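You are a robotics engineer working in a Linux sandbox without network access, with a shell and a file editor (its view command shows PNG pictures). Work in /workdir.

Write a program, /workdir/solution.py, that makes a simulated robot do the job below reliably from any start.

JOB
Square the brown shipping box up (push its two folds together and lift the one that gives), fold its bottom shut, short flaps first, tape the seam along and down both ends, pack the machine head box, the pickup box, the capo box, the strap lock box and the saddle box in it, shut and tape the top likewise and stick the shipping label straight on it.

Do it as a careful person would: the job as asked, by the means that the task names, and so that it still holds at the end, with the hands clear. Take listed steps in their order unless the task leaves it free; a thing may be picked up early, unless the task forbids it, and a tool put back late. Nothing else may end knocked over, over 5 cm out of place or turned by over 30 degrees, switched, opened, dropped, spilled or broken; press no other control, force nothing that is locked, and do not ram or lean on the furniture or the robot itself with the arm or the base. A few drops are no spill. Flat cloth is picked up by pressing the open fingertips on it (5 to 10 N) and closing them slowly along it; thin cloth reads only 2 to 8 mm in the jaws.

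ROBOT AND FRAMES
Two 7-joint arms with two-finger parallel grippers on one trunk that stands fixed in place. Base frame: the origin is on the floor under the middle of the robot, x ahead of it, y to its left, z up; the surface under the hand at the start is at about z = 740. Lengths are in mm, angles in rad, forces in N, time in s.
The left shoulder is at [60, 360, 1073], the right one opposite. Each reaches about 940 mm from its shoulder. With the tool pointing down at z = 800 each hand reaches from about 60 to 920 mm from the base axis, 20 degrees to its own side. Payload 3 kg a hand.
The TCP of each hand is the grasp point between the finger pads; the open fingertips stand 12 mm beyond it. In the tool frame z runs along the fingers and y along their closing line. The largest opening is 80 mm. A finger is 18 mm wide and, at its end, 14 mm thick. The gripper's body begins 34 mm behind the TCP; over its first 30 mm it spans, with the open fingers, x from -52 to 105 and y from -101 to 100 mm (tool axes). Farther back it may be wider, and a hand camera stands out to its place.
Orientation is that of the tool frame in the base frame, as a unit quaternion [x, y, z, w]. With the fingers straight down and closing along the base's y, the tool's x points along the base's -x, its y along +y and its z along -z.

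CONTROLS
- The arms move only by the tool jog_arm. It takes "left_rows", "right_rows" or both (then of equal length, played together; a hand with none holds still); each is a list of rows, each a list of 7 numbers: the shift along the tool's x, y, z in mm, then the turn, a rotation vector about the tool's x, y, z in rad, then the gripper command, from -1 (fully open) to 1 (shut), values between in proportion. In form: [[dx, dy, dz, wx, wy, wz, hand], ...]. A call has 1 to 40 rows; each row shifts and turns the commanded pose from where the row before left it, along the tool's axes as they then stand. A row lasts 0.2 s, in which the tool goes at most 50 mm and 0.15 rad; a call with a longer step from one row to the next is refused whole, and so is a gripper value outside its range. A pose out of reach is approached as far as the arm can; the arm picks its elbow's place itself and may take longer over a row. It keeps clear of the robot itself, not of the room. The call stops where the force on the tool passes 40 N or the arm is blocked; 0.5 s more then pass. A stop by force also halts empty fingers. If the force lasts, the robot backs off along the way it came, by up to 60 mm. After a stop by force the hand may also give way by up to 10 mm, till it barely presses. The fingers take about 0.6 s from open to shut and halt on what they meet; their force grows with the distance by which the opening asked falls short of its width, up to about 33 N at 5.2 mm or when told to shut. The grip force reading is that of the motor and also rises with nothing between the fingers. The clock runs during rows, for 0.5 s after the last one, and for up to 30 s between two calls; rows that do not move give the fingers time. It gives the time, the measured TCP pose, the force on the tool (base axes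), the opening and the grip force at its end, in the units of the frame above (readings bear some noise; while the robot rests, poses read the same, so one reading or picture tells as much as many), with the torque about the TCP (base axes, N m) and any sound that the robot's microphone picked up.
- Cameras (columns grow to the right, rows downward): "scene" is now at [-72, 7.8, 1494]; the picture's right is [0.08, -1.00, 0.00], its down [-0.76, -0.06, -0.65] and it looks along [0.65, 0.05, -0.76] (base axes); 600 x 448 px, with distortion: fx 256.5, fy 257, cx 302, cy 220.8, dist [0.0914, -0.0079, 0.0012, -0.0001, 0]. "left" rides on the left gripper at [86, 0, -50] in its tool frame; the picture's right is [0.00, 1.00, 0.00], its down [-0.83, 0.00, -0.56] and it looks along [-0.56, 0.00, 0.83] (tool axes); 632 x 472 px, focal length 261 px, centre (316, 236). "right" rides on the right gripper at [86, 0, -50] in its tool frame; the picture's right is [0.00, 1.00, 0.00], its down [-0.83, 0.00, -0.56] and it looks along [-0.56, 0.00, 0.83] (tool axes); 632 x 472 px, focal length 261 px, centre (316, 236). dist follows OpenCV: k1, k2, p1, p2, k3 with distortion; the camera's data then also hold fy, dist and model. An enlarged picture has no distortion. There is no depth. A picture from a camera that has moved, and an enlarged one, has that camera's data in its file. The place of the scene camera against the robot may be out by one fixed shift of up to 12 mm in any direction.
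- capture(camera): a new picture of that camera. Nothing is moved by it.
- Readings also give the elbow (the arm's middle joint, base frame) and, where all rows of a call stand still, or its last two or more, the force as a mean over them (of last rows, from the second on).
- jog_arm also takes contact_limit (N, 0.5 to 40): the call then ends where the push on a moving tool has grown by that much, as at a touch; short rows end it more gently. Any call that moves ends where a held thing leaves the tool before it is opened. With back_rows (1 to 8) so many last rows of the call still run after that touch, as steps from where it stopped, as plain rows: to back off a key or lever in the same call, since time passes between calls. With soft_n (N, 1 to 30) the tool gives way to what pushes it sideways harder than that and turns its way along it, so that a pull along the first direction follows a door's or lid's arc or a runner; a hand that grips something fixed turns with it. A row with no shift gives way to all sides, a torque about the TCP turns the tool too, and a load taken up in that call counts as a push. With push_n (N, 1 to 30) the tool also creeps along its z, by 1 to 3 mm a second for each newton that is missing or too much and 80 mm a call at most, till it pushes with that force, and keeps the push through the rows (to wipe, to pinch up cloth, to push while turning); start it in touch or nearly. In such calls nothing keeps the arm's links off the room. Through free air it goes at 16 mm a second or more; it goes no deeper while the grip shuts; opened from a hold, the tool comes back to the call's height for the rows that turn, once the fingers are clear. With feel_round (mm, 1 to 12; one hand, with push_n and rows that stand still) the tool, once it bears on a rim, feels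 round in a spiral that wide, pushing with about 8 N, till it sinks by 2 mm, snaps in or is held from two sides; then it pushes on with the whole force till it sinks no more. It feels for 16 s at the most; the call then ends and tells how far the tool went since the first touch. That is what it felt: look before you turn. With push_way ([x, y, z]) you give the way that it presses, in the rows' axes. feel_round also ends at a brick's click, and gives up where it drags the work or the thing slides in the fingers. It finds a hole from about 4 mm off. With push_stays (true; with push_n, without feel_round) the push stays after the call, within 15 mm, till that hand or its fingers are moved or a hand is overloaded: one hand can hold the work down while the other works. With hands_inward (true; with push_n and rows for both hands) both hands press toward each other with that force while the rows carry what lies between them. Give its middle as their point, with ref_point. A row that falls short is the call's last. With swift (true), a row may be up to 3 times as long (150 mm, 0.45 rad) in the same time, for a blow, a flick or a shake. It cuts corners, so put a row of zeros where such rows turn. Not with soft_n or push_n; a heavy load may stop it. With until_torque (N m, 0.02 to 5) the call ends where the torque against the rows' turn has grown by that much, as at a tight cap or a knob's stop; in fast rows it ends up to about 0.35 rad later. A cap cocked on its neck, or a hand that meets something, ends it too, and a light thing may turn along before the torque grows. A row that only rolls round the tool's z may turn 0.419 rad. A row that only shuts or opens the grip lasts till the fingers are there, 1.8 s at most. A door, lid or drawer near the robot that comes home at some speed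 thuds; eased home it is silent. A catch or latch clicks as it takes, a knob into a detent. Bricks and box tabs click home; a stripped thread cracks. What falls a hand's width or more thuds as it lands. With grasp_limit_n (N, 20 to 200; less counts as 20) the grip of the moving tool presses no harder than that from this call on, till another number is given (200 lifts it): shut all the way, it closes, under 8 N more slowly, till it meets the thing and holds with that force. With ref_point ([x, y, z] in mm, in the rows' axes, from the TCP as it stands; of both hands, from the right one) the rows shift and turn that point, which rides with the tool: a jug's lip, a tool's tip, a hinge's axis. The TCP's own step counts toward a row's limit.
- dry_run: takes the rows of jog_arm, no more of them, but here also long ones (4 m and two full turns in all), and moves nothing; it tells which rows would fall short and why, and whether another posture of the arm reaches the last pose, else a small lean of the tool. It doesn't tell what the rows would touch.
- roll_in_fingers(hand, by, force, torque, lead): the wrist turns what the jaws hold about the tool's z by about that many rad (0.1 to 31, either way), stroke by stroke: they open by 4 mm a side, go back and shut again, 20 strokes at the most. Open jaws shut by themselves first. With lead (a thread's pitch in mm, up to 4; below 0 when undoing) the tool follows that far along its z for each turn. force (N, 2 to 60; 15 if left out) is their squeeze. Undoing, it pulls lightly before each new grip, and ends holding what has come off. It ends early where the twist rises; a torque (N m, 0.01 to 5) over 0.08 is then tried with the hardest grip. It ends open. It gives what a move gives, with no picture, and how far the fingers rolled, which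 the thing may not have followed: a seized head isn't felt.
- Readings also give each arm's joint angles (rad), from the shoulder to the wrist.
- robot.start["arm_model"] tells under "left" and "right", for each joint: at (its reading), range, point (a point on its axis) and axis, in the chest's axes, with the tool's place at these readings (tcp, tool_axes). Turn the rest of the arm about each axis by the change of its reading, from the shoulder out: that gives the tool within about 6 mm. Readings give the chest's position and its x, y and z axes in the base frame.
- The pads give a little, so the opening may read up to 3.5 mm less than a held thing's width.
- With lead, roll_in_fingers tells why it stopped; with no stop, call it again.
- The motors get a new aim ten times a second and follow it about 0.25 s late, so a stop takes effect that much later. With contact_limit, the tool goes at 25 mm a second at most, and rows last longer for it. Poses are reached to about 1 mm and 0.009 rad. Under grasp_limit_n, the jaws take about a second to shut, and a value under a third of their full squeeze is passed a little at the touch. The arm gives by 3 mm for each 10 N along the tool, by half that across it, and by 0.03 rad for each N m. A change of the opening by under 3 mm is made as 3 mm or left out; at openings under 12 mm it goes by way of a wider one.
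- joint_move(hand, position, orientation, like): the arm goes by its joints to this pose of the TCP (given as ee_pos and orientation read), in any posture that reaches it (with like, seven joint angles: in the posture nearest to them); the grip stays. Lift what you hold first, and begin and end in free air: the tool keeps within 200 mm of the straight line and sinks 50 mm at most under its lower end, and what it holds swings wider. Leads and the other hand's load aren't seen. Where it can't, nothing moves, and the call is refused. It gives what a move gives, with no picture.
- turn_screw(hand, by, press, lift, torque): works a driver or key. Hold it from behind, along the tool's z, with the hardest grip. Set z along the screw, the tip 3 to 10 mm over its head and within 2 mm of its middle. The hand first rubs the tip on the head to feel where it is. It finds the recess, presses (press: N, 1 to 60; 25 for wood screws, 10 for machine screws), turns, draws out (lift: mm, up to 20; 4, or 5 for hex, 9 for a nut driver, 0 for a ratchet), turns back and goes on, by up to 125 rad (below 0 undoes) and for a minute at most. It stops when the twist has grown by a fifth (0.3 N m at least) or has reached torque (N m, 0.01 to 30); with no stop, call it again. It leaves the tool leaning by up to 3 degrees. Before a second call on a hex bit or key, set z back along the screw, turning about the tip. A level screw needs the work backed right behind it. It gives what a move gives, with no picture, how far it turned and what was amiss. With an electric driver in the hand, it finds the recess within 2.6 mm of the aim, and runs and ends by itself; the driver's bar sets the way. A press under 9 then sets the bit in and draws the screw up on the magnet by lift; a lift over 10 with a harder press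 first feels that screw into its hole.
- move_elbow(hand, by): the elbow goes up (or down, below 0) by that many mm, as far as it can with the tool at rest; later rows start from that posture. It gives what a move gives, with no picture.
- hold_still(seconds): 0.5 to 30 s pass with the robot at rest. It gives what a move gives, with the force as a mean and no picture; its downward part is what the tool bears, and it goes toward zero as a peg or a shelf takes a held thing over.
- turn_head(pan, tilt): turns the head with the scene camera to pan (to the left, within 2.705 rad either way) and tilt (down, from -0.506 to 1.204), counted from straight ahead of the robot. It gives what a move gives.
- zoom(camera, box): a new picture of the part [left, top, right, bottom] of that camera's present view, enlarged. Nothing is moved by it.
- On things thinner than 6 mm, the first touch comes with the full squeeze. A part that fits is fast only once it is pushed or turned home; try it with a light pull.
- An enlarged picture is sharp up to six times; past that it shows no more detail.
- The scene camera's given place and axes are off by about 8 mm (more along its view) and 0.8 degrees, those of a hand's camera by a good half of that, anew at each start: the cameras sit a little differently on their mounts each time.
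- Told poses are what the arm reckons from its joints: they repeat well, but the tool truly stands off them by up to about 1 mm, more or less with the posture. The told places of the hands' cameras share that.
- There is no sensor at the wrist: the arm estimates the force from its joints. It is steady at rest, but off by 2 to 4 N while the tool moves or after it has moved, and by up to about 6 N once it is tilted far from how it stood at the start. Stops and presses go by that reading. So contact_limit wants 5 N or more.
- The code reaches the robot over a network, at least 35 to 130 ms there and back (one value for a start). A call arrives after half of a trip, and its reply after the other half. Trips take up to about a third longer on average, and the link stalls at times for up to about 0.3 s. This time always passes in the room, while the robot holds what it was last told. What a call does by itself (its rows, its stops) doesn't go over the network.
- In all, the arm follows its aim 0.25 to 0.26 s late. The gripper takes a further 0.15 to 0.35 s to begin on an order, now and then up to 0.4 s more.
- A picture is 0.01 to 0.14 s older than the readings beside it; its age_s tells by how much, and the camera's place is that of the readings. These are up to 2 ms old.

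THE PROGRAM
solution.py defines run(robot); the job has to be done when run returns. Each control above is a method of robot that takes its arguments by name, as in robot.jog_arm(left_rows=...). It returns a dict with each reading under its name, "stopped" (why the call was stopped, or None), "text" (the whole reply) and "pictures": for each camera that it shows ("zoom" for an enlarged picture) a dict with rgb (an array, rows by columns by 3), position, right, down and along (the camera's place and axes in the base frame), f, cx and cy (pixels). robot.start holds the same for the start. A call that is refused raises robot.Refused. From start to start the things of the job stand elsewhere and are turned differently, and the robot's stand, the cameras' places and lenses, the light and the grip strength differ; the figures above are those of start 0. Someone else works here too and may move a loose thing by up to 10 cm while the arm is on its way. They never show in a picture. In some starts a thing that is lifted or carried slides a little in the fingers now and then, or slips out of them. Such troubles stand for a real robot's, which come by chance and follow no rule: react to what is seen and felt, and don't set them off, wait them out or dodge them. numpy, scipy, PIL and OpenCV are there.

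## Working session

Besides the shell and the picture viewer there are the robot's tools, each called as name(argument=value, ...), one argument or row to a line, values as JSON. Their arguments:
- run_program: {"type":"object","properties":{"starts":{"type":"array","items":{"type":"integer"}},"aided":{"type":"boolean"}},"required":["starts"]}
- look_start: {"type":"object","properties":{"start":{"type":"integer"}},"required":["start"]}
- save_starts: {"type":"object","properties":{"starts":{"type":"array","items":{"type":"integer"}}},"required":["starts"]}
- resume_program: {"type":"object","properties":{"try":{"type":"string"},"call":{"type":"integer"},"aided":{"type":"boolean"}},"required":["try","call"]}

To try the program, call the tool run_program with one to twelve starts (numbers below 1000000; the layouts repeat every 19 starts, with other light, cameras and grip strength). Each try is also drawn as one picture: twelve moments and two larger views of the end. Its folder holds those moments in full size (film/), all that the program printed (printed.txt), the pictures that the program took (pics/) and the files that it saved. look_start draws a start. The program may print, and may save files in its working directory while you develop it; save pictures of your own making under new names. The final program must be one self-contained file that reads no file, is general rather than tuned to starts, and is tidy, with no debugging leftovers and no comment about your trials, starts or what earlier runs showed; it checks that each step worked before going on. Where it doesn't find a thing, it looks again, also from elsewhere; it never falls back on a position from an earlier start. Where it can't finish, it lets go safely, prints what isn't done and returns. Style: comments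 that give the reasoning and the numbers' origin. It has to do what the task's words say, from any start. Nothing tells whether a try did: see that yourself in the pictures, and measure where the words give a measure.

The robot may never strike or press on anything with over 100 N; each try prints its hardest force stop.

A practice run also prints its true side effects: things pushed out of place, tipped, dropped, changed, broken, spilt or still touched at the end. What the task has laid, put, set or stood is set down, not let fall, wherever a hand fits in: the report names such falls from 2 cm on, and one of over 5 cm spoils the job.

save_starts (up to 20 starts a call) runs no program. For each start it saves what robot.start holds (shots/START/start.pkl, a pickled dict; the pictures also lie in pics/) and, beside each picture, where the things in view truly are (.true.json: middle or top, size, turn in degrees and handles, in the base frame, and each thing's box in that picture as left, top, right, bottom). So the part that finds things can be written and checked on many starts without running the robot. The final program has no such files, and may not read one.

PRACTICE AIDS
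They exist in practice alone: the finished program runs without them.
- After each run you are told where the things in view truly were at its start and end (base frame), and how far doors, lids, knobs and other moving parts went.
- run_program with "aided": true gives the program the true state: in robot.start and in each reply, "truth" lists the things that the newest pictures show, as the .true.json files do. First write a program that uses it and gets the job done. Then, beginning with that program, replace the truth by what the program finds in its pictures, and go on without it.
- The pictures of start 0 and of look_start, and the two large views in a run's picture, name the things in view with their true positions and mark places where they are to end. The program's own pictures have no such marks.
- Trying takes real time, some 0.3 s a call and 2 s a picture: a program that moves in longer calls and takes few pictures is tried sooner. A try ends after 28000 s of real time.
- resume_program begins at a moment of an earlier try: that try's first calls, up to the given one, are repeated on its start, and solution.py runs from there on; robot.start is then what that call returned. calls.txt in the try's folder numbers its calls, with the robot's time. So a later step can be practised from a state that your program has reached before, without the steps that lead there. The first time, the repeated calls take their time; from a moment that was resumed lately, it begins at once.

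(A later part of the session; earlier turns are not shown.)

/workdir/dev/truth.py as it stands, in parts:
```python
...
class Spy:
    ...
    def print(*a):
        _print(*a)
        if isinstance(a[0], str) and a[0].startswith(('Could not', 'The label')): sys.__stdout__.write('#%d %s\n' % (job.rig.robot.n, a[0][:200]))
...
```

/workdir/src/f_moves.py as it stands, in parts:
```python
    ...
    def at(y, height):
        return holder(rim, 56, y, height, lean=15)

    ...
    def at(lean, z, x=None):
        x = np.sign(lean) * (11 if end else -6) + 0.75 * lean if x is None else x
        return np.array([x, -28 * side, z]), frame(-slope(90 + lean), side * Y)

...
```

run_program(
  starts=[1044,1030,1031,1032,1033,1034,1035,1036],
)

```text
start 1044: the program ran to its end; ended at 1126 s after 733 calls; force stops 1, the hardest at 48 N; side effects: none; picture: runs/130_start1044/film.png
truly, at the start (base frame, mm): brown shipping box middle [600.0, 176.0, 742.0], turned -78.0 degrees; machine head box middle [629.0, 375.0, 759.0], turned -90.0 degrees; brown shipping box inside top [557.0, 166.0, 829.0], turned -78.0 degrees; pickup box middle [488.0, 454.0, 758.0], turned -96.0 degrees; capo box middle [729.0, 457.0, 754.0], turned 81.0 degrees; strap lock box middle [829.0, 322.0, 755.0], turned 127.0 degrees; saddle box middle [867.0, 141.0, 752.0], turned 34.0 degrees; shipping label middle [901.0, -388.0, 815.0], turned -92.0 degrees; brown shipping box back bottom flap middle [545.0, -12.0, 752.0], turned to 0.0 degrees (shut 90.0, open 0.0); brown shipping box back wall middle [637.0, 8.0, 752.0], turned to 178.0 degrees (shut 90.0, open 0.0); brown shipping box front bottom flap middle [508.0, 156.0, 742.0], turned to 0.0 degrees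 (shut 90.0, open 0.0); brown shipping box left bottom flap middle [506.0, 185.0, 749.0], turned to 0.0 degrees (shut 90.0, open 0.0); red tape gun middle [672.0, -199.0, 769.0], turned 18.0 degrees; brown shipping box left wall middle [594.0, 204.0, 749.0], turned to 2.0 degrees (shut 90.0, open 0.0); brown shipping box back top flap middle [729.0, 28.0, 752.0], turned to 0.0 degrees (shut 90.0, open 0.0); brown shipping box left top flap middle [683.0, 223.0, 749.0], turned to 0.0 degrees (shut 90.0, open 0.0)
truly, at the end (base frame, mm): brown shipping box middle [498.0, -23.0, 792.0], turned 127.0 degrees; machine head box middle [507.0, 93.0, 766.0], turned 33.0 degrees; brown shipping box inside top [568.0, 30.0, 748.0], turned 127.0 degrees; pickup box middle [604.0, -51.0, 765.0], turned 37.0 degrees; capo box middle [556.0, 28.0, 757.0], turned -143.0 degrees; strap lock box middle [559.0, 27.0, 786.0], turned -143.0 degrees; saddle box middle [558.0, 27.0, 814.0], turned 37.0 degrees; shipping label middle [541.0, 17.0, 845.0], turned 37.0 degrees
truly, parts that move: brown shipping box back bottom flap turns from 90 (shut) to 0 (open) degrees: 0 at the start, -8.8 to 90.3 on the way, 90 at the end; brown shipping box back wall turns from 90 (shut) to 0 (open) degrees: 178 at the start, 81.7 to 178 on the way, 91.5 at the end; brown shipping box front bottom flap turns from 90 (shut) to 0 (open) degrees: 0 at the start, 0 to 90.3 on the way, 90 at the end; brown shipping box left bottom flap turns from 90 (shut) to 0 (open) degrees: 0 at the start, -0.1 to 90 on the way, 89.7 at the end; brown shipping box left wall turns from 90 (shut) to 0 (open) degrees: 2 at the start, 2 to 98.3 on the way, 88.5 at the end; brown shipping box back top flap turns from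 90 (shut) to 0 (open) degrees: 0 at the start, -3.3 to 90.3 on the way, 90.2 at the end; brown shipping box left top flap turns from 90 (shut) to 0 (open) degrees: 0 at the start, -1.3 to 90 on the way, 89.9 at the end; brown shipping box front top flap turns from 90 (shut) to 0 (open) degrees: 0 at the start, -0.1 to 90.3 on the way, 90.2 at the end
Could not tape its bottom: stopped (right hand): the force on the tool passed its limit at 48 N (the readings are from after the stop); the commanded pose is now the measured one.

start 1030: the program ran to its end; ended at 1021 s after 670 calls; force stops 0; side effects: none; picture: runs/130_start1030/film.png
truly, at the start (base frame, mm): brown shipping box middle [535.0, 171.0, 742.0], turned -90.0 degrees; machine head box middle [512.0, 434.0, 759.0], turned 79.0 degrees; brown shipping box inside top [490.0, 171.0, 829.0], turned -90.0 degrees; pickup box middle [399.0, 355.0, 758.0], turned 1.0 degrees; capo box middle [590.0, 375.0, 754.0], turned -92.0 degrees; strap lock box middle [669.0, 386.0, 755.0], turned -107.0 degrees; saddle box middle [809.0, 172.0, 752.0], turned -24.0 degrees; shipping label middle [680.0, -380.0, 815.0], turned -90.0 degrees; brown shipping box back wall middle [535.0, -1.0, 752.0], turned to 178.0 degrees (shut 90.0, open 0.0); brown shipping box back bottom flap middle [441.0, -1.0, 752.0], turned to 0.0 degrees (shut 90.0, open 0.0); brown shipping box back top flap middle [629.0, -1.0, 752.0], turned to 0.0 degrees (shut 90.0, open 0.0); red tape gun middle [548.0, -216.0, 769.0], turned 2.0 degrees; brown shipping box front bottom flap middle [441.0, 171.0, 742.0], turned to 0.0 degrees (shut 90.0, open 0.0); brown shipping box left wall middle [535.0, 200.0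, 749.0], turned to 2.0 degrees (shut 90.0, open 0.0); brown shipping box front top flap middle [629.0, 171.0, 742.0], turned to 0.0 degrees (shut 90.0, open 0.0); brown shipping box left bottom flap middle [445.0, 200.0, 749.0], turned to 0.0 degrees (shut 90.0, open 0.0)
truly, at the end (base frame, mm): brown shipping box middle [451.0, -33.0, 792.0], turned 132.0 degrees; machine head box middle [438.0, 75.0, 766.0], turned -137.0 degrees; pickup box middle [588.0, -22.0, 765.0], turned 42.0 degrees; capo box middle [503.0, 18.0, 757.0], turned 41.0 degrees; strap lock box middle [505.0, 16.0, 786.0], turned 42.0 degrees; saddle box middle [506.0, 17.0, 814.0], turned 42.0 degrees; shipping label middle [496.0, 6.0, 845.0], turned 42.0 degrees
truly, parts that move: brown shipping box back wall turns from 90 (shut) to 0 (open) degrees: 178 at the start, 80.4 to 178 on the way, 90.6 at the end; brown shipping box back bottom flap turns from 90 (shut) to 0 (open) degrees: 0 at the start, -8.7 to 90.3 on the way, 90 at the end; brown shipping box back top flap turns from 90 (shut) to 0 (open) degrees: 0 at the start, -0.1 to 90.3 on the way, 90.2 at the end; brown shipping box front bottom flap turns from 90 (shut) to 0 (open) degrees: 0 at the start, -0.4 to 90.3 on the way, 90 at the end; brown shipping box left wall turns from 90 (shut) to 0 (open) degrees: 2 at the start, 2 to 99.6 on the way, 89.4 at the end; brown shipping box front top flap turns from 90 (shut) to 0 (open) degrees: 0 at the start, -0.5 to 90.3 on the way, 90.2 at the end; brown shipping box left bottom flap turns from 90 (shut) to 0 (open) degrees: 0 at the start, 0 to 90.5 on the way, 89.7 at the end; brown shipping box left top flap turns from 90 (shut) to 0 (open) degrees: 0 at the start, -1.1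 to 90 on the way, 89.9 at the end

start 1031: the program ran to its end; ended at 685 s after 472 calls; force stops 0; side effects: none; picture: runs/130_start1031/film.png
truly, at the start (base frame, mm): brown shipping box middle [545.0, 153.0, 742.0], turned -111.0 degrees; machine head box middle [466.0, 446.0, 759.0], turned 77.0 degrees; brown shipping box inside top [503.0, 169.0, 829.0], turned -111.0 degrees; pickup box middle [367.0, 376.0, 758.0], turned -101.0 degrees; capo box middle [723.0, 410.0, 754.0], turned -135.0 degrees; strap lock box middle [613.0, 436.0, 755.0], turned -180.0 degrees; saddle box middle [783.0, 246.0, 752.0], turned 165.0 degrees; shipping label middle [750.0, -375.0, 815.0], turned -52.0 degrees; brown shipping box back wall middle [484.0, -7.0, 752.0], turned to 178.0 degrees (shut 90.0, open 0.0); brown shipping box back bottom flap middle [396.0, 26.0, 752.0], turned to 0.0 degrees (shut 90.0, open 0.0); brown shipping box back top flap middle [572.0, -41.0, 752.0], turned to 0.0 degrees (shut 90.0, open 0.0); brown shipping box left bottom flap middle [471.0, 213.0, 749.0], turned to 0.0 degrees (shut 90.0, open 0.0); brown shipping box left wall middle [555.0, 181.0, 749.0], turned to 2.0 degrees (shut 90.0, open 0.0); brown shipping box front bottom flap middle [457.0, 187.0, 742.0], turned to 0.0 degrees (shut 90.0, open 0.0); brown shipping box front top flap middle [633.0, 120.0, 742.0], turned to 0.0 degrees (shut 90.0, open 0.0); brown shipping box left top flap middle [640.0, 149.0, 749.0], turned to 0.0 degrees (shut 90.0, open 0.0)
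truly, at the end (base frame, mm): brown shipping box middle [465.0, -9.0, 877.0], turned -42.0 degrees; machine head box middle [466.0, 446.0, 759.0], turned 77.0 degrees; pickup box middle [367.0, 376.0, 758.0], turned -101.0 degrees; capo box middle [723.0, 410.0, 754.0], turned -135.0 degrees; strap lock box middle [613.0, 436.0, 755.0], turned -180.0 degrees; saddle box middle [783.0, 246.0, 752.0], turned 165.0 degrees; shipping label middle [750.0, -375.0, 815.0], turned -52.0 degrees; brown shipping box left bottom flap middle [470.0, 105.0, 927.0], turned to 86.6 degrees (shut 90.0, open 0.0); brown shipping box left wall middle [438.0, 135.0, 877.0], turned to 89.9 degrees (shut 90.0, open 0.0); brown shipping box back bottom flap middle [565.0, 99.0, 961.0], turned to 40.9 degrees (shut 90.0, open 0.0); brown shipping box front bottom flap middle [484.0, 12.0, 961.0], turned to 40.7 degrees (shut 90.0, open 0.0)
truly, parts that move: brown shipping box back wall turns from 90 (shut) to 0 (open) degrees: 178 at the start, 79.5 to 178 on the way, 90.1 at the end; brown shipping box back bottom flap turns from 90 (shut) to 0 (open) degrees: 0 at the start, -9.3 to 86.4 on the way, 40.9 at the end; brown shipping box back top flap turns from 90 (shut) to 0 (open) degrees: 0 at the start, -0.3 to 1.5 on the way, 1.5 at the end; brown shipping box left bottom flap turns from 90 (shut) to 0 (open) degrees: 0 at the start, 0 to 90.6 on the way, 86.6 at the end; brown shipping box left wall turns from 90 (shut) to 0 (open) degrees: 2 at the start, 2 to 100.5 on the way, 89.9 at the end; brown shipping box front bottom flap turns from 90 (shut) to 0 (open) degrees: 0 at the start, 0 to 86 on the way, 40.7 at the end; brown shipping box front top flap turns from 90 (shut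) to 0 (open) degrees: 0 at the start, -0.2 to 1.5 on the way, 0.9 at the end; brown shipping box left top flap turns from 90 (shut) to 0 (open) degrees: 0 at the start, -1.2 to 0 on the way, -1.1 at the end
Could not tape its bottom: stopped (right hand): the held thing left the tool; the commanded pose is now the measured one.
Could not tape its bottom: the tape gun is not to be seen.
Could not tape its bottom: the tape gun is not to be seen.
Could not tape its bottom: the tape gun is not to be seen.
Could not tape its bottom: the tape gun is not to be seen.
Could not tape its bottom: the tape gun is not to be seen.
Not done: tape its bottom, turn it over, set it back in its place, pack the machine head box, pack the pickup box, pack the capo box, pack the strap lock box, pack the saddle box, fold its top shut, tape its top, lay the label on it, press the label down.

start 1032: the program ran to its end; ended at 1058 s after 682 calls; force stops 0; side effects: none; picture: runs/130_start1032/film.png
truly, at the start (base frame, mm): brown shipping box middle [535.0, 171.0, 742.0], turned -90.0 degrees; machine head box middle [726.0, 376.0, 759.0], turned -90.0 degrees; brown shipping box inside top [490.0, 171.0, 829.0], turned -90.0 degrees; pickup box middle [411.0, 440.0, 758.0], turned -83.0 degrees; capo box middle [594.0, 447.0, 754.0], turned -87.0 degrees; strap lock box middle [798.0, 248.0, 755.0], turned -62.0 degrees; saddle box middle [821.0, 36.0, 752.0], turned -68.0 degrees; shipping label middle [680.0, -380.0, 815.0], turned -90.0 degrees; red tape gun middle [549.0, -216.0, 769.0], turned 2.0 degrees; brown shipping box back wall middle [535.0, -1.0, 752.0], turned to 178.0 degrees (shut 90.0, open 0.0); brown shipping box back top flap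 middle [629.0, -1.0, 752.0], turned to 0.0 degrees (shut 90.0, open 0.0); brown shipping box back bottom flap middle [441.0, -1.0, 752.0], turned to 0.0 degrees (shut 90.0, open 0.0); brown shipping box left wall middle [535.0, 200.0, 749.0], turned to 2.0 degrees (shut 90.0, open 0.0); brown shipping box left bottom flap middle [445.0, 200.0, 749.0], turned to 0.0 degrees (shut 90.0, open 0.0); brown shipping box front top flap middle [629.0, 171.0, 742.0], turned to 0.0 degrees (shut 90.0, open 0.0); brown shipping box left top flap middle [625.0, 200.0, 749.0], turned to 0.0 degrees (shut 90.0, open 0.0)
truly, at the end (base frame, mm): brown shipping box middle [448.0, -32.0, 792.0], turned 132.0 degrees; machine head box middle [443.0, 83.0, 766.0], turned 41.0 degrees; brown shipping box inside top [513.0, 27.0, 748.0], turned 132.0 degrees; pickup box middle [554.0, -54.0, 765.0], turned 42.0 degrees; capo box middle [503.0, 20.0, 757.0], turned 42.0 degrees; strap lock box middle [505.0, 18.0, 786.0], turned -137.0 degrees; saddle box middle [505.0, 17.0, 814.0], turned 43.0 degrees; shipping label middle [493.0, 6.0, 845.0], turned 42.0 degrees
truly, parts that move: brown shipping box back wall turns from 90 (shut) to 0 (open) degrees: 178 at the start, 79.9 to 178 on the way, 90.1 at the end; brown shipping box back top flap turns from 90 (shut) to 0 (open) degrees: 0 at the start, -0.3 to 90.3 on the way, 90.2 at the end; brown shipping box back bottom flap turns from 90 (shut) to 0 (open) degrees: 0 at the start, -9.2 to 90.3 on the way, 90 at the end; brown shipping box left wall turns from 90 (shut) to 0 (open) degrees: 2 at the start, 2 to 100.1 on the way, 89.9 at the end; brown shipping box left bottom flap turns from 90 (shut) to 0 (open) degrees: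 0 at the start, -0.1 to 90.7 on the way, 89.7 at the end; brown shipping box front top flap turns from 90 (shut) to 0 (open) degrees: 0 at the start, -0.1 to 90.3 on the way, 90.2 at the end; brown shipping box left top flap turns from 90 (shut) to 0 (open) degrees: 0 at the start, -1.2 to 90 on the way, 89.9 at the end; brown shipping box front bottom flap turns from 90 (shut) to 0 (open) degrees: 0 at the start, -0.3 to 90.3 on the way, 90 at the end

start 1033: the program ran to its end; ended at 1085 s after 685 calls; force stops 0; side effects: none; picture: runs/130_start1033/film.png
truly, at the start (base frame, mm): brown shipping box middle [535.0, 171.0, 742.0], turned -90.0 degrees; machine head box middle [717.0, 415.0, 759.0], turned 73.0 degrees; brown shipping box inside top [490.0, 171.0, 829.0], turned -90.0 degrees; pickup box middle [402.0, 385.0, 758.0], turned 135.0 degrees; capo box middle [596.0, 448.0, 754.0], turned -57.0 degrees; strap lock box middle [803.0, 151.0, 755.0], turned 128.0 degrees; saddle box middle [788.0, -21.0, 752.0], turned -13.0 degrees; shipping label middle [680.0, -380.0, 815.0], turned -90.0 degrees; brown shipping box back bottom flap middle [441.0, -1.0, 752.0], turned to 0.0 degrees (shut 90.0, open 0.0); brown shipping box back wall middle [535.0, -1.0, 752.0], turned to 178.0 degrees (shut 90.0, open 0.0); red tape gun middle [548.0, -216.0, 769.0], turned 2.0 degrees; brown shipping box left wall middle [535.0, 200.0, 749.0], turned to 2.0 degrees (shut 90.0, open 0.0); brown shipping box left top flap middle [626.0, 200.0, 749.0], turned to 0.0 degrees (shut 90.0, open 0.0); brown shipping box back top flap middle [629.0, -1.0, 752.0], turned to 0.0 degrees (shut 90.0, open 0.0); brown shipping box left bottom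 flap middle [445.0, 200.0, 749.0], turned to 0.0 degrees (shut 90.0, open 0.0); brown shipping box front top flap middle [629.0, 171.0, 742.0], turned to 0.0 degrees (shut 90.0, open 0.0)
truly, at the end (base frame, mm): brown shipping box middle [446.0, -30.0, 792.0], turned 132.0 degrees; machine head box middle [442.0, 84.0, 766.0], turned -141.0 degrees; pickup box middle [549.0, -54.0, 765.0], turned -138.0 degrees; capo box middle [498.0, 23.0, 757.0], turned 42.0 degrees; strap lock box middle [500.0, 20.0, 786.0], turned -137.0 degrees; saddle box middle [500.0, 20.0, 814.0], turned 42.0 degrees; shipping label middle [487.0, 9.0, 845.0], turned 42.0 degrees
truly, parts that move: brown shipping box back bottom flap turns from 90 (shut) to 0 (open) degrees: 0 at the start, -9.5 to 90.3 on the way, 90 at the end; brown shipping box back wall turns from 90 (shut) to 0 (open) degrees: 178 at the start, 80.6 to 178 on the way, 90.5 at the end; brown shipping box left wall turns from 90 (shut) to 0 (open) degrees: 2 at the start, 2 to 99.4 on the way, 89.5 at the end; brown shipping box left top flap turns from 90 (shut) to 0 (open) degrees: 0 at the start, -1.3 to 90 on the way, 89.9 at the end; brown shipping box back top flap turns from 90 (shut) to 0 (open) degrees: 0 at the start, -0.3 to 90.3 on the way, 90.2 at the end; brown shipping box left bottom flap turns from 90 (shut) to 0 (open) degrees: 0 at the start, -0.2 to 90.3 on the way, 89.7 at the end; brown shipping box front top flap turns from 90 (shut) to 0 (open) degrees: 0 at the start, -0.3 to 90.3 on the way, 90.2 at the end; brown shipping box front bottom flap turns from 90 (shut) to 0 (open) degrees: 0 at the start, -0.3 to 90.3 on the way, 90 at the end

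start 1034: the program ran to its end; ended at 1041 s after 693 calls; force stops 0; side effects: none; picture: runs/130_start1034/film.png
truly, at the start (base frame, mm): brown shipping box middle [435.0, 171.0, 742.0], turned -90.0 degrees; machine head box middle [410.0, 380.0, 759.0], turned -86.0 degrees; brown shipping box inside top [390.0, 171.0, 829.0], turned -90.0 degrees; pickup box middle [304.0, 435.0, 758.0], turned 163.0 degrees; capo box middle [490.0, 375.0, 754.0], turned -92.0 degrees; strap lock box middle [706.0, 172.0, 755.0], turned -102.0 degrees; saddle box middle [669.0, 288.0, 752.0], turned 158.0 degrees; shipping label middle [580.0, -380.0, 815.0], turned -90.0 degrees; brown shipping box back top flap middle [529.0, -1.0, 752.0], turned to 0.0 degrees (shut 90.0, open 0.0); brown shipping box left bottom flap middle [345.0, 200.0, 749.0], turned to 0.0 degrees (shut 90.0, open 0.0); brown shipping box left wall middle [435.0, 200.0, 749.0], turned to 2.0 degrees (shut 90.0, open 0.0); brown shipping box back wall middle [435.0, -1.0, 752.0], turned to 178.0 degrees (shut 90.0, open 0.0); brown shipping box front bottom flap middle [341.0, 171.0, 742.0], turned to 0.0 degrees (shut 90.0, open 0.0); brown shipping box left top flap middle [525.0, 200.0, 749.0], turned to 0.0 degrees (shut 90.0, open 0.0); red tape gun middle [449.0, -216.0, 769.0], turned 2.0 degrees; brown shipping box front top flap middle [529.0, 171.0, 742.0], turned to 0.0 degrees (shut 90.0, open 0.0)
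truly, at the end (base frame, mm): brown shipping box middle [445.0, -32.0, 792.0], turned 132.0 degrees; machine head box middle [442.0, 82.0, 766.0], turned 38.0 degrees; brown shipping box inside top [511.0, 27.0, 748.0], turned 132.0 degrees; pickup box middle [550.0, -54.0, 765.0], turned -138.0 degrees; capo box middle [499.0, 21.0, 757.0], turned 42.0 degrees; strap lock box middle [502.0, 20.0, 786.0], turned -138.0 degrees; saddle box middle [501.0, 19.0, 814.0], turned -138.0 degrees; shipping label middle [491.0, 4.0, 845.0], turned 42.0 degrees
truly, parts that move: brown shipping box back top flap turns from 90 (shut) to 0 (open) degrees: 0 at the start, 0 to 90.3 on the way, 90.2 at the end; brown shipping box left bottom flap turns from 90 (shut) to 0 (open) degrees: 0 at the start, -0.2 to 90.5 on the way, 89.7 at the end; brown shipping box left wall turns from 90 (shut) to 0 (open) degrees: 2 at the start, 2 to 99.7 on the way, 89.5 at the end; brown shipping box back wall turns from 90 (shut) to 0 (open) degrees: 178 at the start, 80.3 to 178 on the way, 90.5 at the end; brown shipping box front bottom flap turns from 90 (shut) to 0 (open) degrees: 0 at the start, -0.2 to 90.3 on the way, 90 at the end; brown shipping box left top flap turns from 90 (shut) to 0 (open) degrees: 0 at the start, -0.6 to 90 on the way, 89.9 at the end; brown shipping box front top flap turns from 90 (shut) to 0 (open) degrees: 0 at the start, 0 to 90.3 on the way, 90.2 at the end; brown shipping box back bottom flap turns from 90 (shut) to 0 (open) degrees: 0 at the start, -9.9 to 90.3 on the way, 90 at the end

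start 1035: the program ran to its end; ended at 1308 s after 782 calls; force stops 0; side effects: none; picture: runs/130_start1035/film.png
truly, at the start (base frame, mm): brown shipping box middle [412.0, 186.0, 742.0], turned -80.0 degrees; machine head box middle [425.0, 393.0, 759.0], turned 63.0 degrees; brown shipping box inside top [368.0, 178.0, 829.0], turned -80.0 degrees; pickup box middle [297.0, 440.0, 758.0], turned -85.0 degrees; capo box middle [703.0, 165.0, 754.0], turned 151.0 degrees; strap lock box middle [638.0, 311.0, 755.0], turned -166.0 degrees; saddle box middle [647.0, 50.0, 752.0], turned -29.0 degrees; shipping label middle [691.0, -357.0, 815.0], turned -65.0 degrees; brown shipping box back wall middle [443.0, 17.0, 752.0], turned to 178.0 degrees (shut 90.0, open 0.0); brown shipping box back top flap middle [536.0, 34.0, 752.0], turned to 0.0 degrees (shut 90.0, open 0.0); brown shipping box back bottom flap middle [350.0, 0.0, 752.0], turned to 0.0 degrees (shut 90.0, open 0.0); red tape gun middle [441.0, -238.0, 769.0], turned 17.0 degrees; brown shipping box front top flap middle [505.0, 203.0, 742.0], turned to 0.0 degrees (shut 90.0, open 0.0); brown shipping box left wall middle [407.0, 215.0, 749.0], turned to 2.0 degrees (shut 90.0, open 0.0); brown shipping box left top flap middle [496.0, 231.0, 749.0], turned to 0.0 degrees (shut 90.0, open 0.0); brown shipping box front bottom flap middle [319.0, 169.0, 742.0], turned to 0.0 degrees (shut 90.0, open 0.0)
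truly, at the end (base frame, mm): brown shipping box middle [445.0, -29.0, 792.0], turned 132.0 degrees; machine head box middle [441.0, 84.0, 766.0], turned -141.0 degrees; brown shipping box inside top [510.0, 29.0, 748.0], turned 132.0 degrees; pickup box middle [551.0, -49.0, 765.0], turned 42.0 degrees; capo box middle [497.0, 24.0, 757.0], turned -138.0 degrees; strap lock box middle [500.0, 22.0, 786.0], turned 42.0 degrees; saddle box middle [501.0, 23.0, 814.0], turned 42.0 degrees; shipping label middle [489.0, 11.0, 845.0], turned 42.0 degrees
truly, parts that move: brown shipping box back wall turns from 90 (shut) to 0 (open) degrees: 178 at the start, 79.5 to 178 on the way, 90.3 at the end; brown shipping box back top flap turns from 90 (shut) to 0 (open) degrees: 0 at the start, -0.3 to 90.3 on the way, 90.2 at the end; brown shipping box back bottom flap turns from 90 (shut) to 0 (open) degrees: 0 at the start, -9.9 to 90.3 on the way, 90 at the end; brown shipping box front top flap turns from 90 (shut) to 0 (open) degrees: 0 at the start, -1.3 to 90.3 on the way, 90.2 at the end; brown shipping box left wall turns from 90 (shut) to 0 (open) degrees: 2 at the start, 2 to 100.5 on the way, 89.7 at the end; brown shipping box left top flap turns from 90 (shut) to 0 (open) degrees: 0 at the start, -1.2 to 90 on the way, 89.9 at the end; brown shipping box front bottom flap turns from 90 (shut) to 0 (open) degrees: 0 at the start, -0.1 to 90.3 on the way, 90 at the end; brown shipping box left bottom flap turns from 90 (shut) to 0 (open) degrees: 0 at the start, 0 to 90.4 on the way, 89.7 at the end
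Could not make room: stopped in row 3 (left hand): the held thing left the tool; the commanded pose is now the measured one.
Could not make room: the saddle box has been moved.

start 1036: the program ran to its end; ended at 674 s after 441 calls; force stops 0; side effects: capo box was let fall 4 cm into its place; picture: runs/130_start1036/film.png
truly, at the start (base frame, mm): brown shipping box middle [535.0, 171.0, 742.0], turned -90.0 degrees; machine head box middle [733.0, 194.0, 759.0], turned -51.0 degrees; brown shipping box inside top [490.0, 171.0, 829.0], turned -90.0 degrees; pickup box middle [531.0, 372.0, 758.0], turned -179.0 degrees; capo box middle [585.0, 459.0, 754.0], turned 119.0 degrees; strap lock box middle [734.0, 356.0, 755.0], turned -129.0 degrees; saddle box middle [720.0, 15.0, 752.0], turned 67.0 degrees; shipping label middle [680.0, -380.0, 815.0], turned -90.0 degrees; brown shipping box back bottom flap middle [441.0, -1.0, 752.0], turned to 0.0 degrees (shut 90.0, open 0.0); brown shipping box back wall middle [535.0, -1.0, 752.0], turned to 178.0 degrees (shut 90.0, open 0.0); brown shipping box back top flap middle [629.0, -1.0, 752.0], turned to 0.0 degrees (shut 90.0, open 0.0); red tape gun middle [548.0, -216.0, 769.0], turned 2.0 degrees; brown shipping box front bottom flap middle [441.0, 171.0, 742.0], turned to 0.0 degrees (shut 90.0, open 0.0); brown shipping box left bottom flap middle [445.0, 200.0, 749.0], turned to 0.0 degrees (shut 90.0, open 0.0); brown shipping box left wall middle [535.0, 200.0, 749.0], turned to 2.0 degrees (shut 90.0, open 0.0); brown shipping box front top flap middle [629.0, 171.0, 742.0], turned to 0.0 degrees (shut 90.0, open 0.0)
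truly, at the end (base frame, mm): brown shipping box middle [448.0, -31.0, 792.0], turned 132.0 degrees; machine head box middle [441.0, 83.0, 766.0], turned 42.0 degrees; brown shipping box inside top [513.0, 27.0, 748.0], turned 132.0 degrees; pickup box middle [552.0, -53.0, 765.0], turned 41.0 degrees; capo box middle [582.0, 467.0, 754.0], turned 131.0 degrees; strap lock box middle [734.0, 356.0, 755.0], turned -129.0 degrees; saddle box middle [420.0, 440.0, 752.0], turned 45.0 degrees; shipping label middle [680.0, -380.0, 815.0], turned -90.0 degrees; brown shipping box right top flap middle [435.0, 115.0, 883.0], turned to -0.4 degrees (shut 90.0, open 0.0)
truly, parts that move: brown shipping box back bottom flap turns from 90 (shut) to 0 (open) degrees: 0 at the start, -8.4 to 90.3 on the way, 90.1 at the end; brown shipping box back wall turns from 90 (shut) to 0 (open) degrees: 178 at the start, 80.2 to 178 on the way, 90.5 at the end; brown shipping box back top flap turns from 90 (shut) to 0 (open) degrees: 0 at the start, -0.2 to 2.4 on the way, 1.3 at the end; brown shipping box front bottom flap turns from 90 (shut) to 0 (open) degrees: 0 at the start, 0 to 90.3 on the way, 90.1 at the end; brown shipping box left bottom flap turns from 90 (shut) to 0 (open) degrees: 0 at the start, 0 to 90.4 on the way, 89.9 at the end; brown shipping box left wall turns from 90 (shut) to 0 (open) degrees: 2 at the start, 2 to 99.8 on the way, 89.5 at the end; brown shipping box front top flap turns from 90 (shut) to 0 (open) degrees: 0 at the start, -0.6 to 1.5 on the way, -0.6 at the end; brown shipping box left top flap turns from 90 (shut) to 0 (open) degrees: 0 at the start, -1.2 to 0 on the way, -0.1 at the end
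Could not pack the capo box: stopped in row 3 (left hand): the held thing left the tool; the commanded pose is now the measured one.
Could not pack the capo box: no posture of the arms serves for the move.
Could not pack the capo box: no posture of the arms serves for the move.
Could not pack the capo box: no posture of the arms serves for the move.
Could not pack the capo box: no posture of the arms serves for the move.
Could not pack the capo box: no posture of the arms serves for the move.
Not done: pack the capo box, pack the strap lock box, pack the saddle box, fold its top shut, tape its top, lay the label on it, press the label down.
```

```bash
cd /workdir && python3 - <<'E'
import glob,re,cv2,numpy as np
T=[]
for d,k in (('runs/130_start1031',None),('runs/130_start1036',None)):
    calls = [l.split() for l in open(d + '/calls.txt')]; zooms = [int(c[0]) for c in calls if c[3] == 'zoom']
    files = sorted(glob.glob(d + '/pics/*_zoom.png'), key=lambda f: int(re.findall(r'(\d+)_zoom', f)[0])); at = dict(zip(zooms[::-1], files[::-1]))
    h=[int(c[0]) for c in calls if c[3]=='hold_still']; print(d,h,' '.join('%s:%s'%(c[0],c[3][:5]) for c in calls[h[0]-14:h[0]+34]))
    ns=[z for z in zooms if z>h[0]]
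    ns=[ns[i] for i in ((0,1,2,8,10,12) if '1031' in d else (0,1,2,3,-2,-1))]
    for n in ns:
        t=cv2.resize(cv2.imread(at[n]),(480,360)); cv2.putText(t,d[-4:]+' '+str(n),(5,20),0,0.6,(0,0,255),2); T.append(t)
cv2.imwrite('/tmp/m.png',np.vstack([np.hstack(T[i:i+4]) for i in (0,4,8)]))
d='runs/130_start1044'; calls = [l.split() for l in open(d + '/calls.txt')]; h=[int(c[0]) for c in calls if c[3]=='hold_still']; print(' '.join('%s:%s:%s'%(c[0],c[1],c[3][:5]) for c in calls[h[0]-14:h[0]+3]))
E
grep -n "def pick" -A110 src/g_job.py
```

```text
runs/130_start1031 [197, 253, 307, 361, 415, 470] 184:joint 185:joint 186:joint 187:jog_a 188:zoom 189:zoom 190:zoom 191:jog_a 192:jog_a 193:jog_a 194:jog_a 195:joint 196:joint 197:hold_ 198:joint 199:joint 200:joint 201:zoom 202:zoom 203:zoom 204:zoom 205:zoom 206:zoom 207:zoom 208:zoom 209:joint 210:joint 211:move_ 212:jog_a 213:zoom 214:zoom 215:zoom 216:joint 217:joint 218:zoom 219:zoom 220:zoom 221:zoom 222:joint 223:joint 224:zoom 225:zoom 226:zoom 227:zoom 228:joint 229:joint 230:joint 231:joint
runs/130_start1036 [423, 429, 432, 435, 438, 441] 410:zoom 411:joint 412:joint 413:joint 414:jog_a 415:zoom 416:zoom 417:jog_a 418:zoom 419:zoom 420:jog_a 421:jog_a 422:jog_a 423:hold_ 424:joint 425:joint 426:joint 427:zoom 428:zoom 429:hold_ 430:zoom 431:zoom 432:hold_ 433:zoom 434:zoom 435:hold_ 436:zoom 437:zoom 438:hold_ 439:zoom 440:zoom 441:hold_
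258:416.7:jog_a 259:423.9:jog_a 260:425.3:jog_a 261:426.6:jog_a 262:433.2:jog_a 263:435.3:jog_a 264:436.4:jog_a 265:438.4:joint 266:440.2:joint 267:442.1:joint 268:444.3:joint 269:446.0:joint 270:449.1:joint 271:450.6:hold_ 272:452.4:joint 273:453.3:move_ 274:454.7:jog_a
29:def pickings(box, hands):
30-    """The ways to take a small box up, the plainest first."""
31-    return {(hand, side, pitch, yaw): picking(hand, goods_grip(box, side, pitch), yaw)
32-            for yaw in (0, 20, -20, 33, -33) for pitch in (0, 15, -15, 30, -30, 45, -45)
33-            for hand in hands for side in (1, -1)}
34-
35-
36-def goods_after(name):
37-    """For Room.supposing: without the small boxes whose turn is yet to come."""
38-    return dict.fromkeys(list(GOODS)[list(GOODS).index(name) + 1:])
39-
40-
41-def taping_held(rim, grip, hold):
42-    """The gun's run together with the left hand's two holds."""
43-    (before, *run), (over, down) = taping(rim, grip), holding(rim)
44-    return [{**over, **before}, down, *run[:5], over, *holding_aside(rim, *hold), *run[5:]]
45-
46-
47-# A thing in a hand: the tool's pose in the thing's frame, where the thing lay, and which way round the hand is on it.
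48-Held = namedtuple("Held", "name hand grip home side")
49-
50-
51-class Job:
52-    """The steps of the job. Each looks again just before it touches, and checks what it has done."""
53-
54-    def __init__(self, robot):
55-        self.rig = Rig(robot)
56-        self.sight = Sight(self.rig)
57-        self.room, self.things = self.rig.room, self.rig.room.things
58-        self.shear = FLAT
59-        self.work = {}     # where the carton is yet to be shut, for each height of its rim
60-        self.spare = 0.0   # what the arms have to spare there
61-        self.gun_place = None   # where the gun is within reach and out of the way
62-        self.goods = dict(GOODS)   # the small boxes' sizes as they lie
63-        self.taped = set()   # the ends that are done, by the height of their rims
64-        self.held = None   # the thing in a hand
65-        self.dropped = {}  # where those things belong that have slipped out of one
66-
67-    def where(self, name):
68-        return self.things[name][0]
69-
70-    def relative(self, name, pose):
71-        """A pose in a thing's frame."""
72-        return compose(inverse(self.where(name)), pose)
73-
74-    def expect(self, name, pose=None, solids=None):
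75-        """Notes what a step should have made of a thing; the next look starts from that."""
76-        self.things[name] = (pose or self.where(name), solids or self.things[name][1])
77-
78-    def carry(self, hand, grip=None, balls=()):
79-        """Tells the planner what a hand holds: balls in the frame in which the tool's pose is grip."""
80-        self.rig.planner.arms[hand].load = [(*local(grip, ball[:3]), ball[3]) for ball in balls]
81-
82-    def hold(self, name, hand, grip, balls, side=1):
83-        self.held = Held(name, hand, grip, self.dropped.pop(name, self.things.pop(name)[0]), side)
84-        self.carry(hand, grip, balls)
85-
86-    def release(self, pose=None):
87-        """Notes that the hand no longer holds its thing, and where that lies unless it is packed."""
88-        self.carry(self.held.hand)
89-        if pose:
90-            name = self.held.name
91-            self.things[name] = (pose, self.goods[name].solids() if name in GOODS else THINGS[name][0])
92-        self.held = None
93-
94-    def approach(self, name, plan, keys, jaws):
95-        """Brings the hands before a thing for the best of the plans plan(*key), and looks at it from there.
96-
97-        If the thing has been moved meanwhile, this starts over. Returns the key and the phases.
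98-        """
99-        hidden = False   # from before it, though it has been seen in its place from elsewhere
100-        for _ in range(4):
101-            before = self.where(name)
102-            key = self.rig.ready({key: within(before, plan(*key)) for key in keys}, jaws, [name])
103-            gone = not self.sight.look(name) and not hidden
104-            if gone:
105-                self.sight.seek(name)
106-            stayed = np.all(np.less(apart(before, self.where(name)), (15, 6)))
107-            phases, hidden = within(self.where(name), plan(*key)), gone and stayed
108-            if stayed and not gone and not self.rig.unfit(phases):
109-                return key, phases
110-        raise Failed(f"the {name} does not stay in its place")
111-
112-    # ---- room to work in
113-
114-    def reserve(self, name, plans, jaws):
115-        """What the arms would have to spare in the best of some plans on a thing."""
116-        plans = {k: within(self.where(name), plan) for k, plan in enumerate(plans)}
117-        return self.rig.select(plans, jaws, [name], ample=AMPLE)[0]
118-
119-    def reserve_at(self, pose, rim, to_beat=-1):
120-        """The least that the arms would have to spare in shutting the carton there, and in turning it over."""
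121-        def reserves():
122-            self.expect(CARTON, solids=standing_carton(rim, upper=AJAR))
123-            yield self.reserve(TAPE_GUN, [fetching_gun(GUN_GRIP)], {"right": 50})
124-            if rim == BOTTOM_RIM:
125-                yield self.reserve(CARTON, [flipping(goal - heading(pose[1][:, 0])) for goal in FLIP_HEADINGS],
126-                                   {"left": 80, "right": 80})
127-            self.expect(CARTON, solids=standing_carton(rim))
128-            yield self.reserve(CARTON, [folding(rim, side) for side in (-1, 1)], {"left": 50, "right": 0})
129-            self.expect(CARTON, solids=standing_carton(rim, upper=SHUT))
130-            del self.things[TAPE_GUN]
131-            self.carry("right", GUN_GRIP, GUN_BALLS)
132-            yield self.reserve(CARTON, [taping_held(rim, SAGGED_GRIP, hold) for hold in HOLDS],
133-                               {"left": 80, "right": HANDLE_WIDTH})
134-
135-        least = 9
136-        with self.room.supposing({CARTON: (pose, standing_carton(rim))}):
137-            for reserve in reserves():
138-                least = min(least, reserve)
139-                if least <= to_beat:
--
211:    def picking_reserve(self, name, hands=HANDS):
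212-        box = self.goods[name]
213-        return self.reserve(name, pickings(box, hands).values(), dict.fromkeys(HANDS, goods_jaws(box)))
214-
215-    def in_the_way(self, name):
216-        """Whether a small box would hinder the work on the carton, or be harder to take from beside that."""
217-        pose, (solid,) = self.things[name]
218-        gap = min(solid.gaps(local(pose, work[0] + 10 * Z)) for work in self.work.values())
219-        packed = dict.fromkeys(list(GOODS)[:list(GOODS).index(name)])
220-        with self.room.supposing({CARTON: (self.work[TOP_RIM], standing_carton(TOP_RIM)), **packed}):
221-            later = self.picking_reserve(name)
222-        if gap < np.hypot(END, SIDE) + 30 or later < AMPLE and later < self.picking_reserve(name) - 0.2:
223-            return True
224-        with self.room.supposing(goods_after(name)):
225-            enough = min(self.spare - 0.1, AMPLE)
226-            return self.squaring_reserve() < enough or (gap < WORK_RADIUS and BOTTOM_RIM in self.work
227-                                                        and self.reserve_at(self.work[BOTTOM_RIM], BOTTOM_RIM) < enough)
228-
229-    # ---- the carton
230-
231-    def open_carton(self):
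232-        rig = self.rig
233-        if self.shear > OPENED:   # by a try that was cut short
234-            return
235-        _, (over, near, down, push, away) = self.approach(
236-            CARTON, squaring, [(offset,) for offset in SQUARING_OFFSETS], SQUARING_JAWS)
237-        rig.move(chain([over, near]))
238-        rig.move(down, contact_limit=12)
239-        rig.move(push)
240-        rig.move(away)
241-        self.see_opening()
242-        if self.shear <= OPENED:
243-            raise Failed(f"the carton's walls only opened by {self.shear:.0f} degrees")
244-
245-    def see_opening(self):
246-        self.shear, = self.sight.find(CARTON, lying_carton, [(30,), (45,), (15,), (FLAT,)])
247-
248-    def stand_bottom_up(self):
249-        rig = self.rig
250-        keys = [(nearer, pitch, yaw, side) for nearer in (0, 70) for pitch in (20, 30)
251-                for yaw, side in ((0, 1), (0, -1), (20, 1), (-20, -1))]
252-        (nearer, *_), (before, grasp, turned, stood, away) = self.approach(
253-            CARTON, lambda *key: standing_up(self.shear, *key), keys, {"right": 60})
254-        rig.move(chain([before, grasp]), step=25)
255-        if not rig.take({"right": BOARD}):
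256-            raise Failed("the flap is not in the fingers")
257-        rig.move(turned, step=20, turn=0.08)
258-        rig.move(stood, step=5)
259-        rig.grip({"right": 30})
260-        rig.move(away)
261-        self.expect(CARTON, compose(self.where(CARTON), spot((HALF_LONG + HALF_SHORT * cos(self.shear), -nearer, 0))))
262-        self.see_shear(BOTTOM_RIM, self.shear)
263-
264-    def see_shear(self, rim, guess):
265-        self.expect(CARTON, solids=standing_carton(rim, guess))
266-        guesses = [(guess + off,) for off in (0, -15, 15)]
267-        self.shear, = self.sight.find(CARTON, lambda shear: standing_carton(rim, shear), guesses)
268-
269-    def set_square(self, rim, beyond):
270-        rig, work = self.rig, self.work[rim]
271-        self.see_shear(rim, self.shear)   # a try that was cut short may have racked it
272-        _, (over, down, racked, stood, away) = self.approach(
273-            CARTON, lambda *sides: overbending(rim, self.shear, beyond, self.relative(CARTON, work), sides),
274-            [(1, 1), (1, -1), (-1, 1), (-1, -1)], dict.fromkeys(HANDS, overbending_jaws(self.shear)))
275-        rig.move(over)
276-        rig.move(down, contact_limit=15)
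277-        if not rig.take({"left": BOARD, "right": BOARD}):
278-            raise Failed("the short flaps are not in the fingers")
279-        rig.move(racked, step=20, turn=0.1)
280-        rig.move(stood)
281-        rig.grip({"left": 40, "right": 40})
282-        rig.move(away)
283-        self.expect(CARTON, work)
284-        self.see_shear(rim, 90)
285-        if abs(self.shear - 90) > 5:
286-            raise Failed(f"the carton's walls rest at {self.shear:.0f} degrees")
287-
288-    def fold_flaps(self, rim):
289-        """Folds the upper end's flaps, the short ones first."""
290-        rig = self.rig
291-        (side,), (over, down, bend, *_) = self.approach(
292-            CARTON, lambda side: folding(rim, side), [(-1,), (1,)], {"left": 50, "right": 0})
293-        rig.move(chain([over, down]), step=25)
294-        if not rig.take({"left": BOARD}):
295-            raise Failed("the short flap is not in the fingers")
296-        rig.move(bend, step=8, turn=0.06)
297-        self.unrack(rim)
298-        _, down, _, push, hook, across, *_ = within(self.where(CARTON), folding(rim, side))
299-        rig.move({"right": down["right"] + push["right"]}, step=8)
300-        rig.grip({"left": 80})
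301-        rig.move(hook, step=10)
302-        rig.move(across, step=25, jaws={"right": 40})
303-        self.expect(CARTON, solids=standing_carton(rim, upper=(85, 85, 0, 0)))
304-        roll, lift, *rest = self.take_long_flap(rim, side)
305-        rig.move(roll, step=10, turn=0.06)
306-        rig.move(lift, step=25)
307-        rig.ready({0: rest}, {}, [CARTON], stay=["right"])
308-        _, down, hook, leave, flat, away = rest
309-        rig.move(down, step=20)
310-        rig.move(hook, step=8)
311-        rig.grip({"right": 12})
312-        rig.move(leave, step=15)
313-        rig.move(flat, step=10, last=GENTLY)
314-        rig.move(away, step=20)
315-        if self.see_long_flaps(rim, AJAR) < 20:
316-            raise Failed("a long flap has not stayed bent")
317-
318-    def unrack(self, rim):
319-        """Draws the end in the left hand sideways till the walls are square; the other end stays by its friction.
320-
321-        The flap twists between the leaning pads as it is bent. Racked by 3 degrees, the walls jam the other flap.
--
520:    def pick(self, name, hands=HANDS):
521-        """Takes a small box up. Tells whether the hand holds it upright and in line, as it does if it can."""
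522-        rig, box = self.rig, self.goods[name]
523-        plans = pickings(box, hands)
524-        (hand, side, pitch, yaw), (over, near, down, lift) = self.approach(
525-            name, lambda *key: plans[key], plans, dict.fromkeys(HANDS, goods_jaws(box)))
526-        rig.move(chain([over, near]))
527-        aimed_at = self.where(name)
528-        if self.sight.look(name) and apart(aimed_at, self.where(name))[0] > 15:   # a finger would come down on it
529-            raise Failed(f"the {name} has been moved")
530-        rig.move(down, step=GENTLY, contact_limit=8)
531-        in_line = rig.take({hand: box.width}, 20)
532-        if not -5 < rig.opening(hand) - box.width < 24:   # so much more it reads when askew
533-            raise Failed(f"the {name} is not in the fingers")
534-        balls = [(along * (box.length / 2 - 25), 0, box.height / 2, 32) for along in (-1, 0, 1)]
535-        self.hold(name, hand, goods_grip(box, side, pitch), balls, side)
536-        rig.move(lift, step=25)
537-        return in_line and pitch == yaw == 0
538-
539-    def free_place(self):
540-        """A place for the held box off the work, where the hand can take it upright; failing that, its old one."""
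541-        name, hand, grip, home, side = self.held
542-        box, ranked = self.goods[name], []
543-        handy = np.array([520, 380 if hand == "left" else -330, TABLE])
544-        for point in grid(handy, 320):
545-            if self.room.inside(point) > box.length / 2 + 25 and all(
546-                    np.linalg.norm(point - work[0]) > WORK_RADIUS + box.length / 2 for work in self.work.values()):
547-                for yaw in range(0, 360, 45):
548-                    # The open fingers need room at its long sides.
549-                    space = self.room.space(spot(point, yaw), (box.length / 2, box.width / 2 + 15))
550-                    ranked += [(np.linalg.norm(point - handy) / 8 - min(50, space), spot(point, yaw))] * int(space > 16)
551-        places = [pose for _, pose in sorted(ranked, key=lambda r: r[0])]
552-        plan, arm = picking(hand, grip) + picking(hand, goods_grip(box, side))[:3], self.rig.planner.arms[hand]
553-        for _ in range(12):
554-            with self.room.supposing({"work": (self.work[TOP_RIM], standing_carton(TOP_RIM))}):
555-                _, key, _ = self.rig.select({k: within(pose, plan) for k, pose in enumerate(places[:200])},
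556-                                            {hand: goods_jaws(box)})
557-            if key is None:
558-                break
559-            pose, load, arm.load = places.pop(key), arm.load, []
560-            with self.room.supposing({name: (pose, box.solids()), **goods_after(name)}):
561-                reserve, arm.load = self.squaring_reserve(), load
562-            if reserve > min(self.spare, 0) - 0.2:
563-                return pose
564-        return home
565-
566-    def set_down(self):
567-        rig, (name, hand, grip, *_), pose = self.rig, self.held, self.free_place()
568-        _, near, down, lift = phases = within(pose, picking(hand, grip))
569-        rig.ready({0: phases}, {})
570-        rig.move(near, step=25)
571-        rig.move(down, step=4, contact_limit=6, may_stop=True)
572-        rig.grip({hand: self.goods[name].width + 24})
573-        self.release(pose)
574-        rig.move(lift, step=25)
575-
576-    def see_lie(self, name):
577-        """A small box that has slipped out of the fingers may lie on its side; it is then packed like that."""
578-        form = (lambda angle: GOODS[name].tipped(angle).solids(), [(0,), (90,)])
579-        self.sight.find(name, *form)
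580-        # The head alone can't tell width from height. The hand looks towards the carton, which then hides nothing.
581-        point = self.where(name)[0]
582-        inwards = np.clip(heading(self.where(CARTON)[0] - point), -90, 90)
583-        self.sight.face("left" if point[1] > 0 else "right", point, inwards)
584-        angle, = self.sight.find(name, *form)
585-        self.goods[name] = GOODS[name].tipped(90 if angle > 45 else 0)
586-        self.expect(name, solids=self.goods[name].solids())
587-
588-    def pack(self, name):
589-        """The two large boxes go to the carton's ends, on its short flaps; the others are piled up between them."""
590-        rig, box, number = self.rig, self.goods[name], list(GOODS).index(name)
591-        end = (-1, 1, 0, 0, 0)[number]
592-        floor = 2 * BOARD if end else BOARD + sum(below.height for below in list(self.goods.values())[2:number])
593-        if not self.pick(name):   # only an upright hand fits into the carton
594-            self.set_down()
595-            if not self.pick(name):
596-                raise Failed(f"the {name} cannot be taken squarely")
597-        hand = self.held.hand
598-        leans = [end * lean for lean in (11, 6, 16)] if end else (0, 8, -8)
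599-        keys = [(side, lean) for lean in leans for side in (1, -1)]
600-        _, (over, near, down, *shove, away) = self.approach(
601-            CARTON, lambda *key: stowing(box, hand, end, floor, *key), keys, {})
602-        rig.move(chain([over, near]), step=15)
603-        rig.move(down, step=4, contact_limit=5, may_stop=True)
604-        if not rig.holds(hand, box.width):
605-            raise Failed(f"the {name} has left the fingers")
606-        rig.grip({hand: box.width + 10})
607-        self.release()
608-        if end:
609-            rig.move(shove[0], step=15)
610-            rig.grip({hand: 0})
611-            rig.move(shove[1], step=6)
612-            rig.grip({hand: 80})
613-            rig.move(shove[2], step=6)
614-            rig.grip({hand: 50})
615-        rig.move(away, step=25)
616-
617-    # ---- the label
618-
619-    def peel_label(self):
620-        rig = self.rig
621-        # The hand has to lay it the same way round as it took it, or the glue would face up.
622-        side = max((1, -1), key=lambda side: min(
623-            self.reserve(SHIPPING_LABEL, [peeling(side)], {"right": PEELING_JAWS[0]}),
624-            self.reserve(CARTON, [laying(side, lean) for lean in PIN_LEANS], {"left": 50, "right": 0})))
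625-        _, (over, near, down, *pinch, peel) = self.approach(
626-            SHIPPING_LABEL, peeling, [(side,)], {"right": PEELING_JAWS[0]})
627-        feeder = self.where(SHIPPING_LABEL)
628-        self.expect(SHIPPING_LABEL, solids=LOOSE_LABEL)
629-        rig.move(chain([over, near]), step=20)
630-        rig.move(down, contact_limit=12)
```

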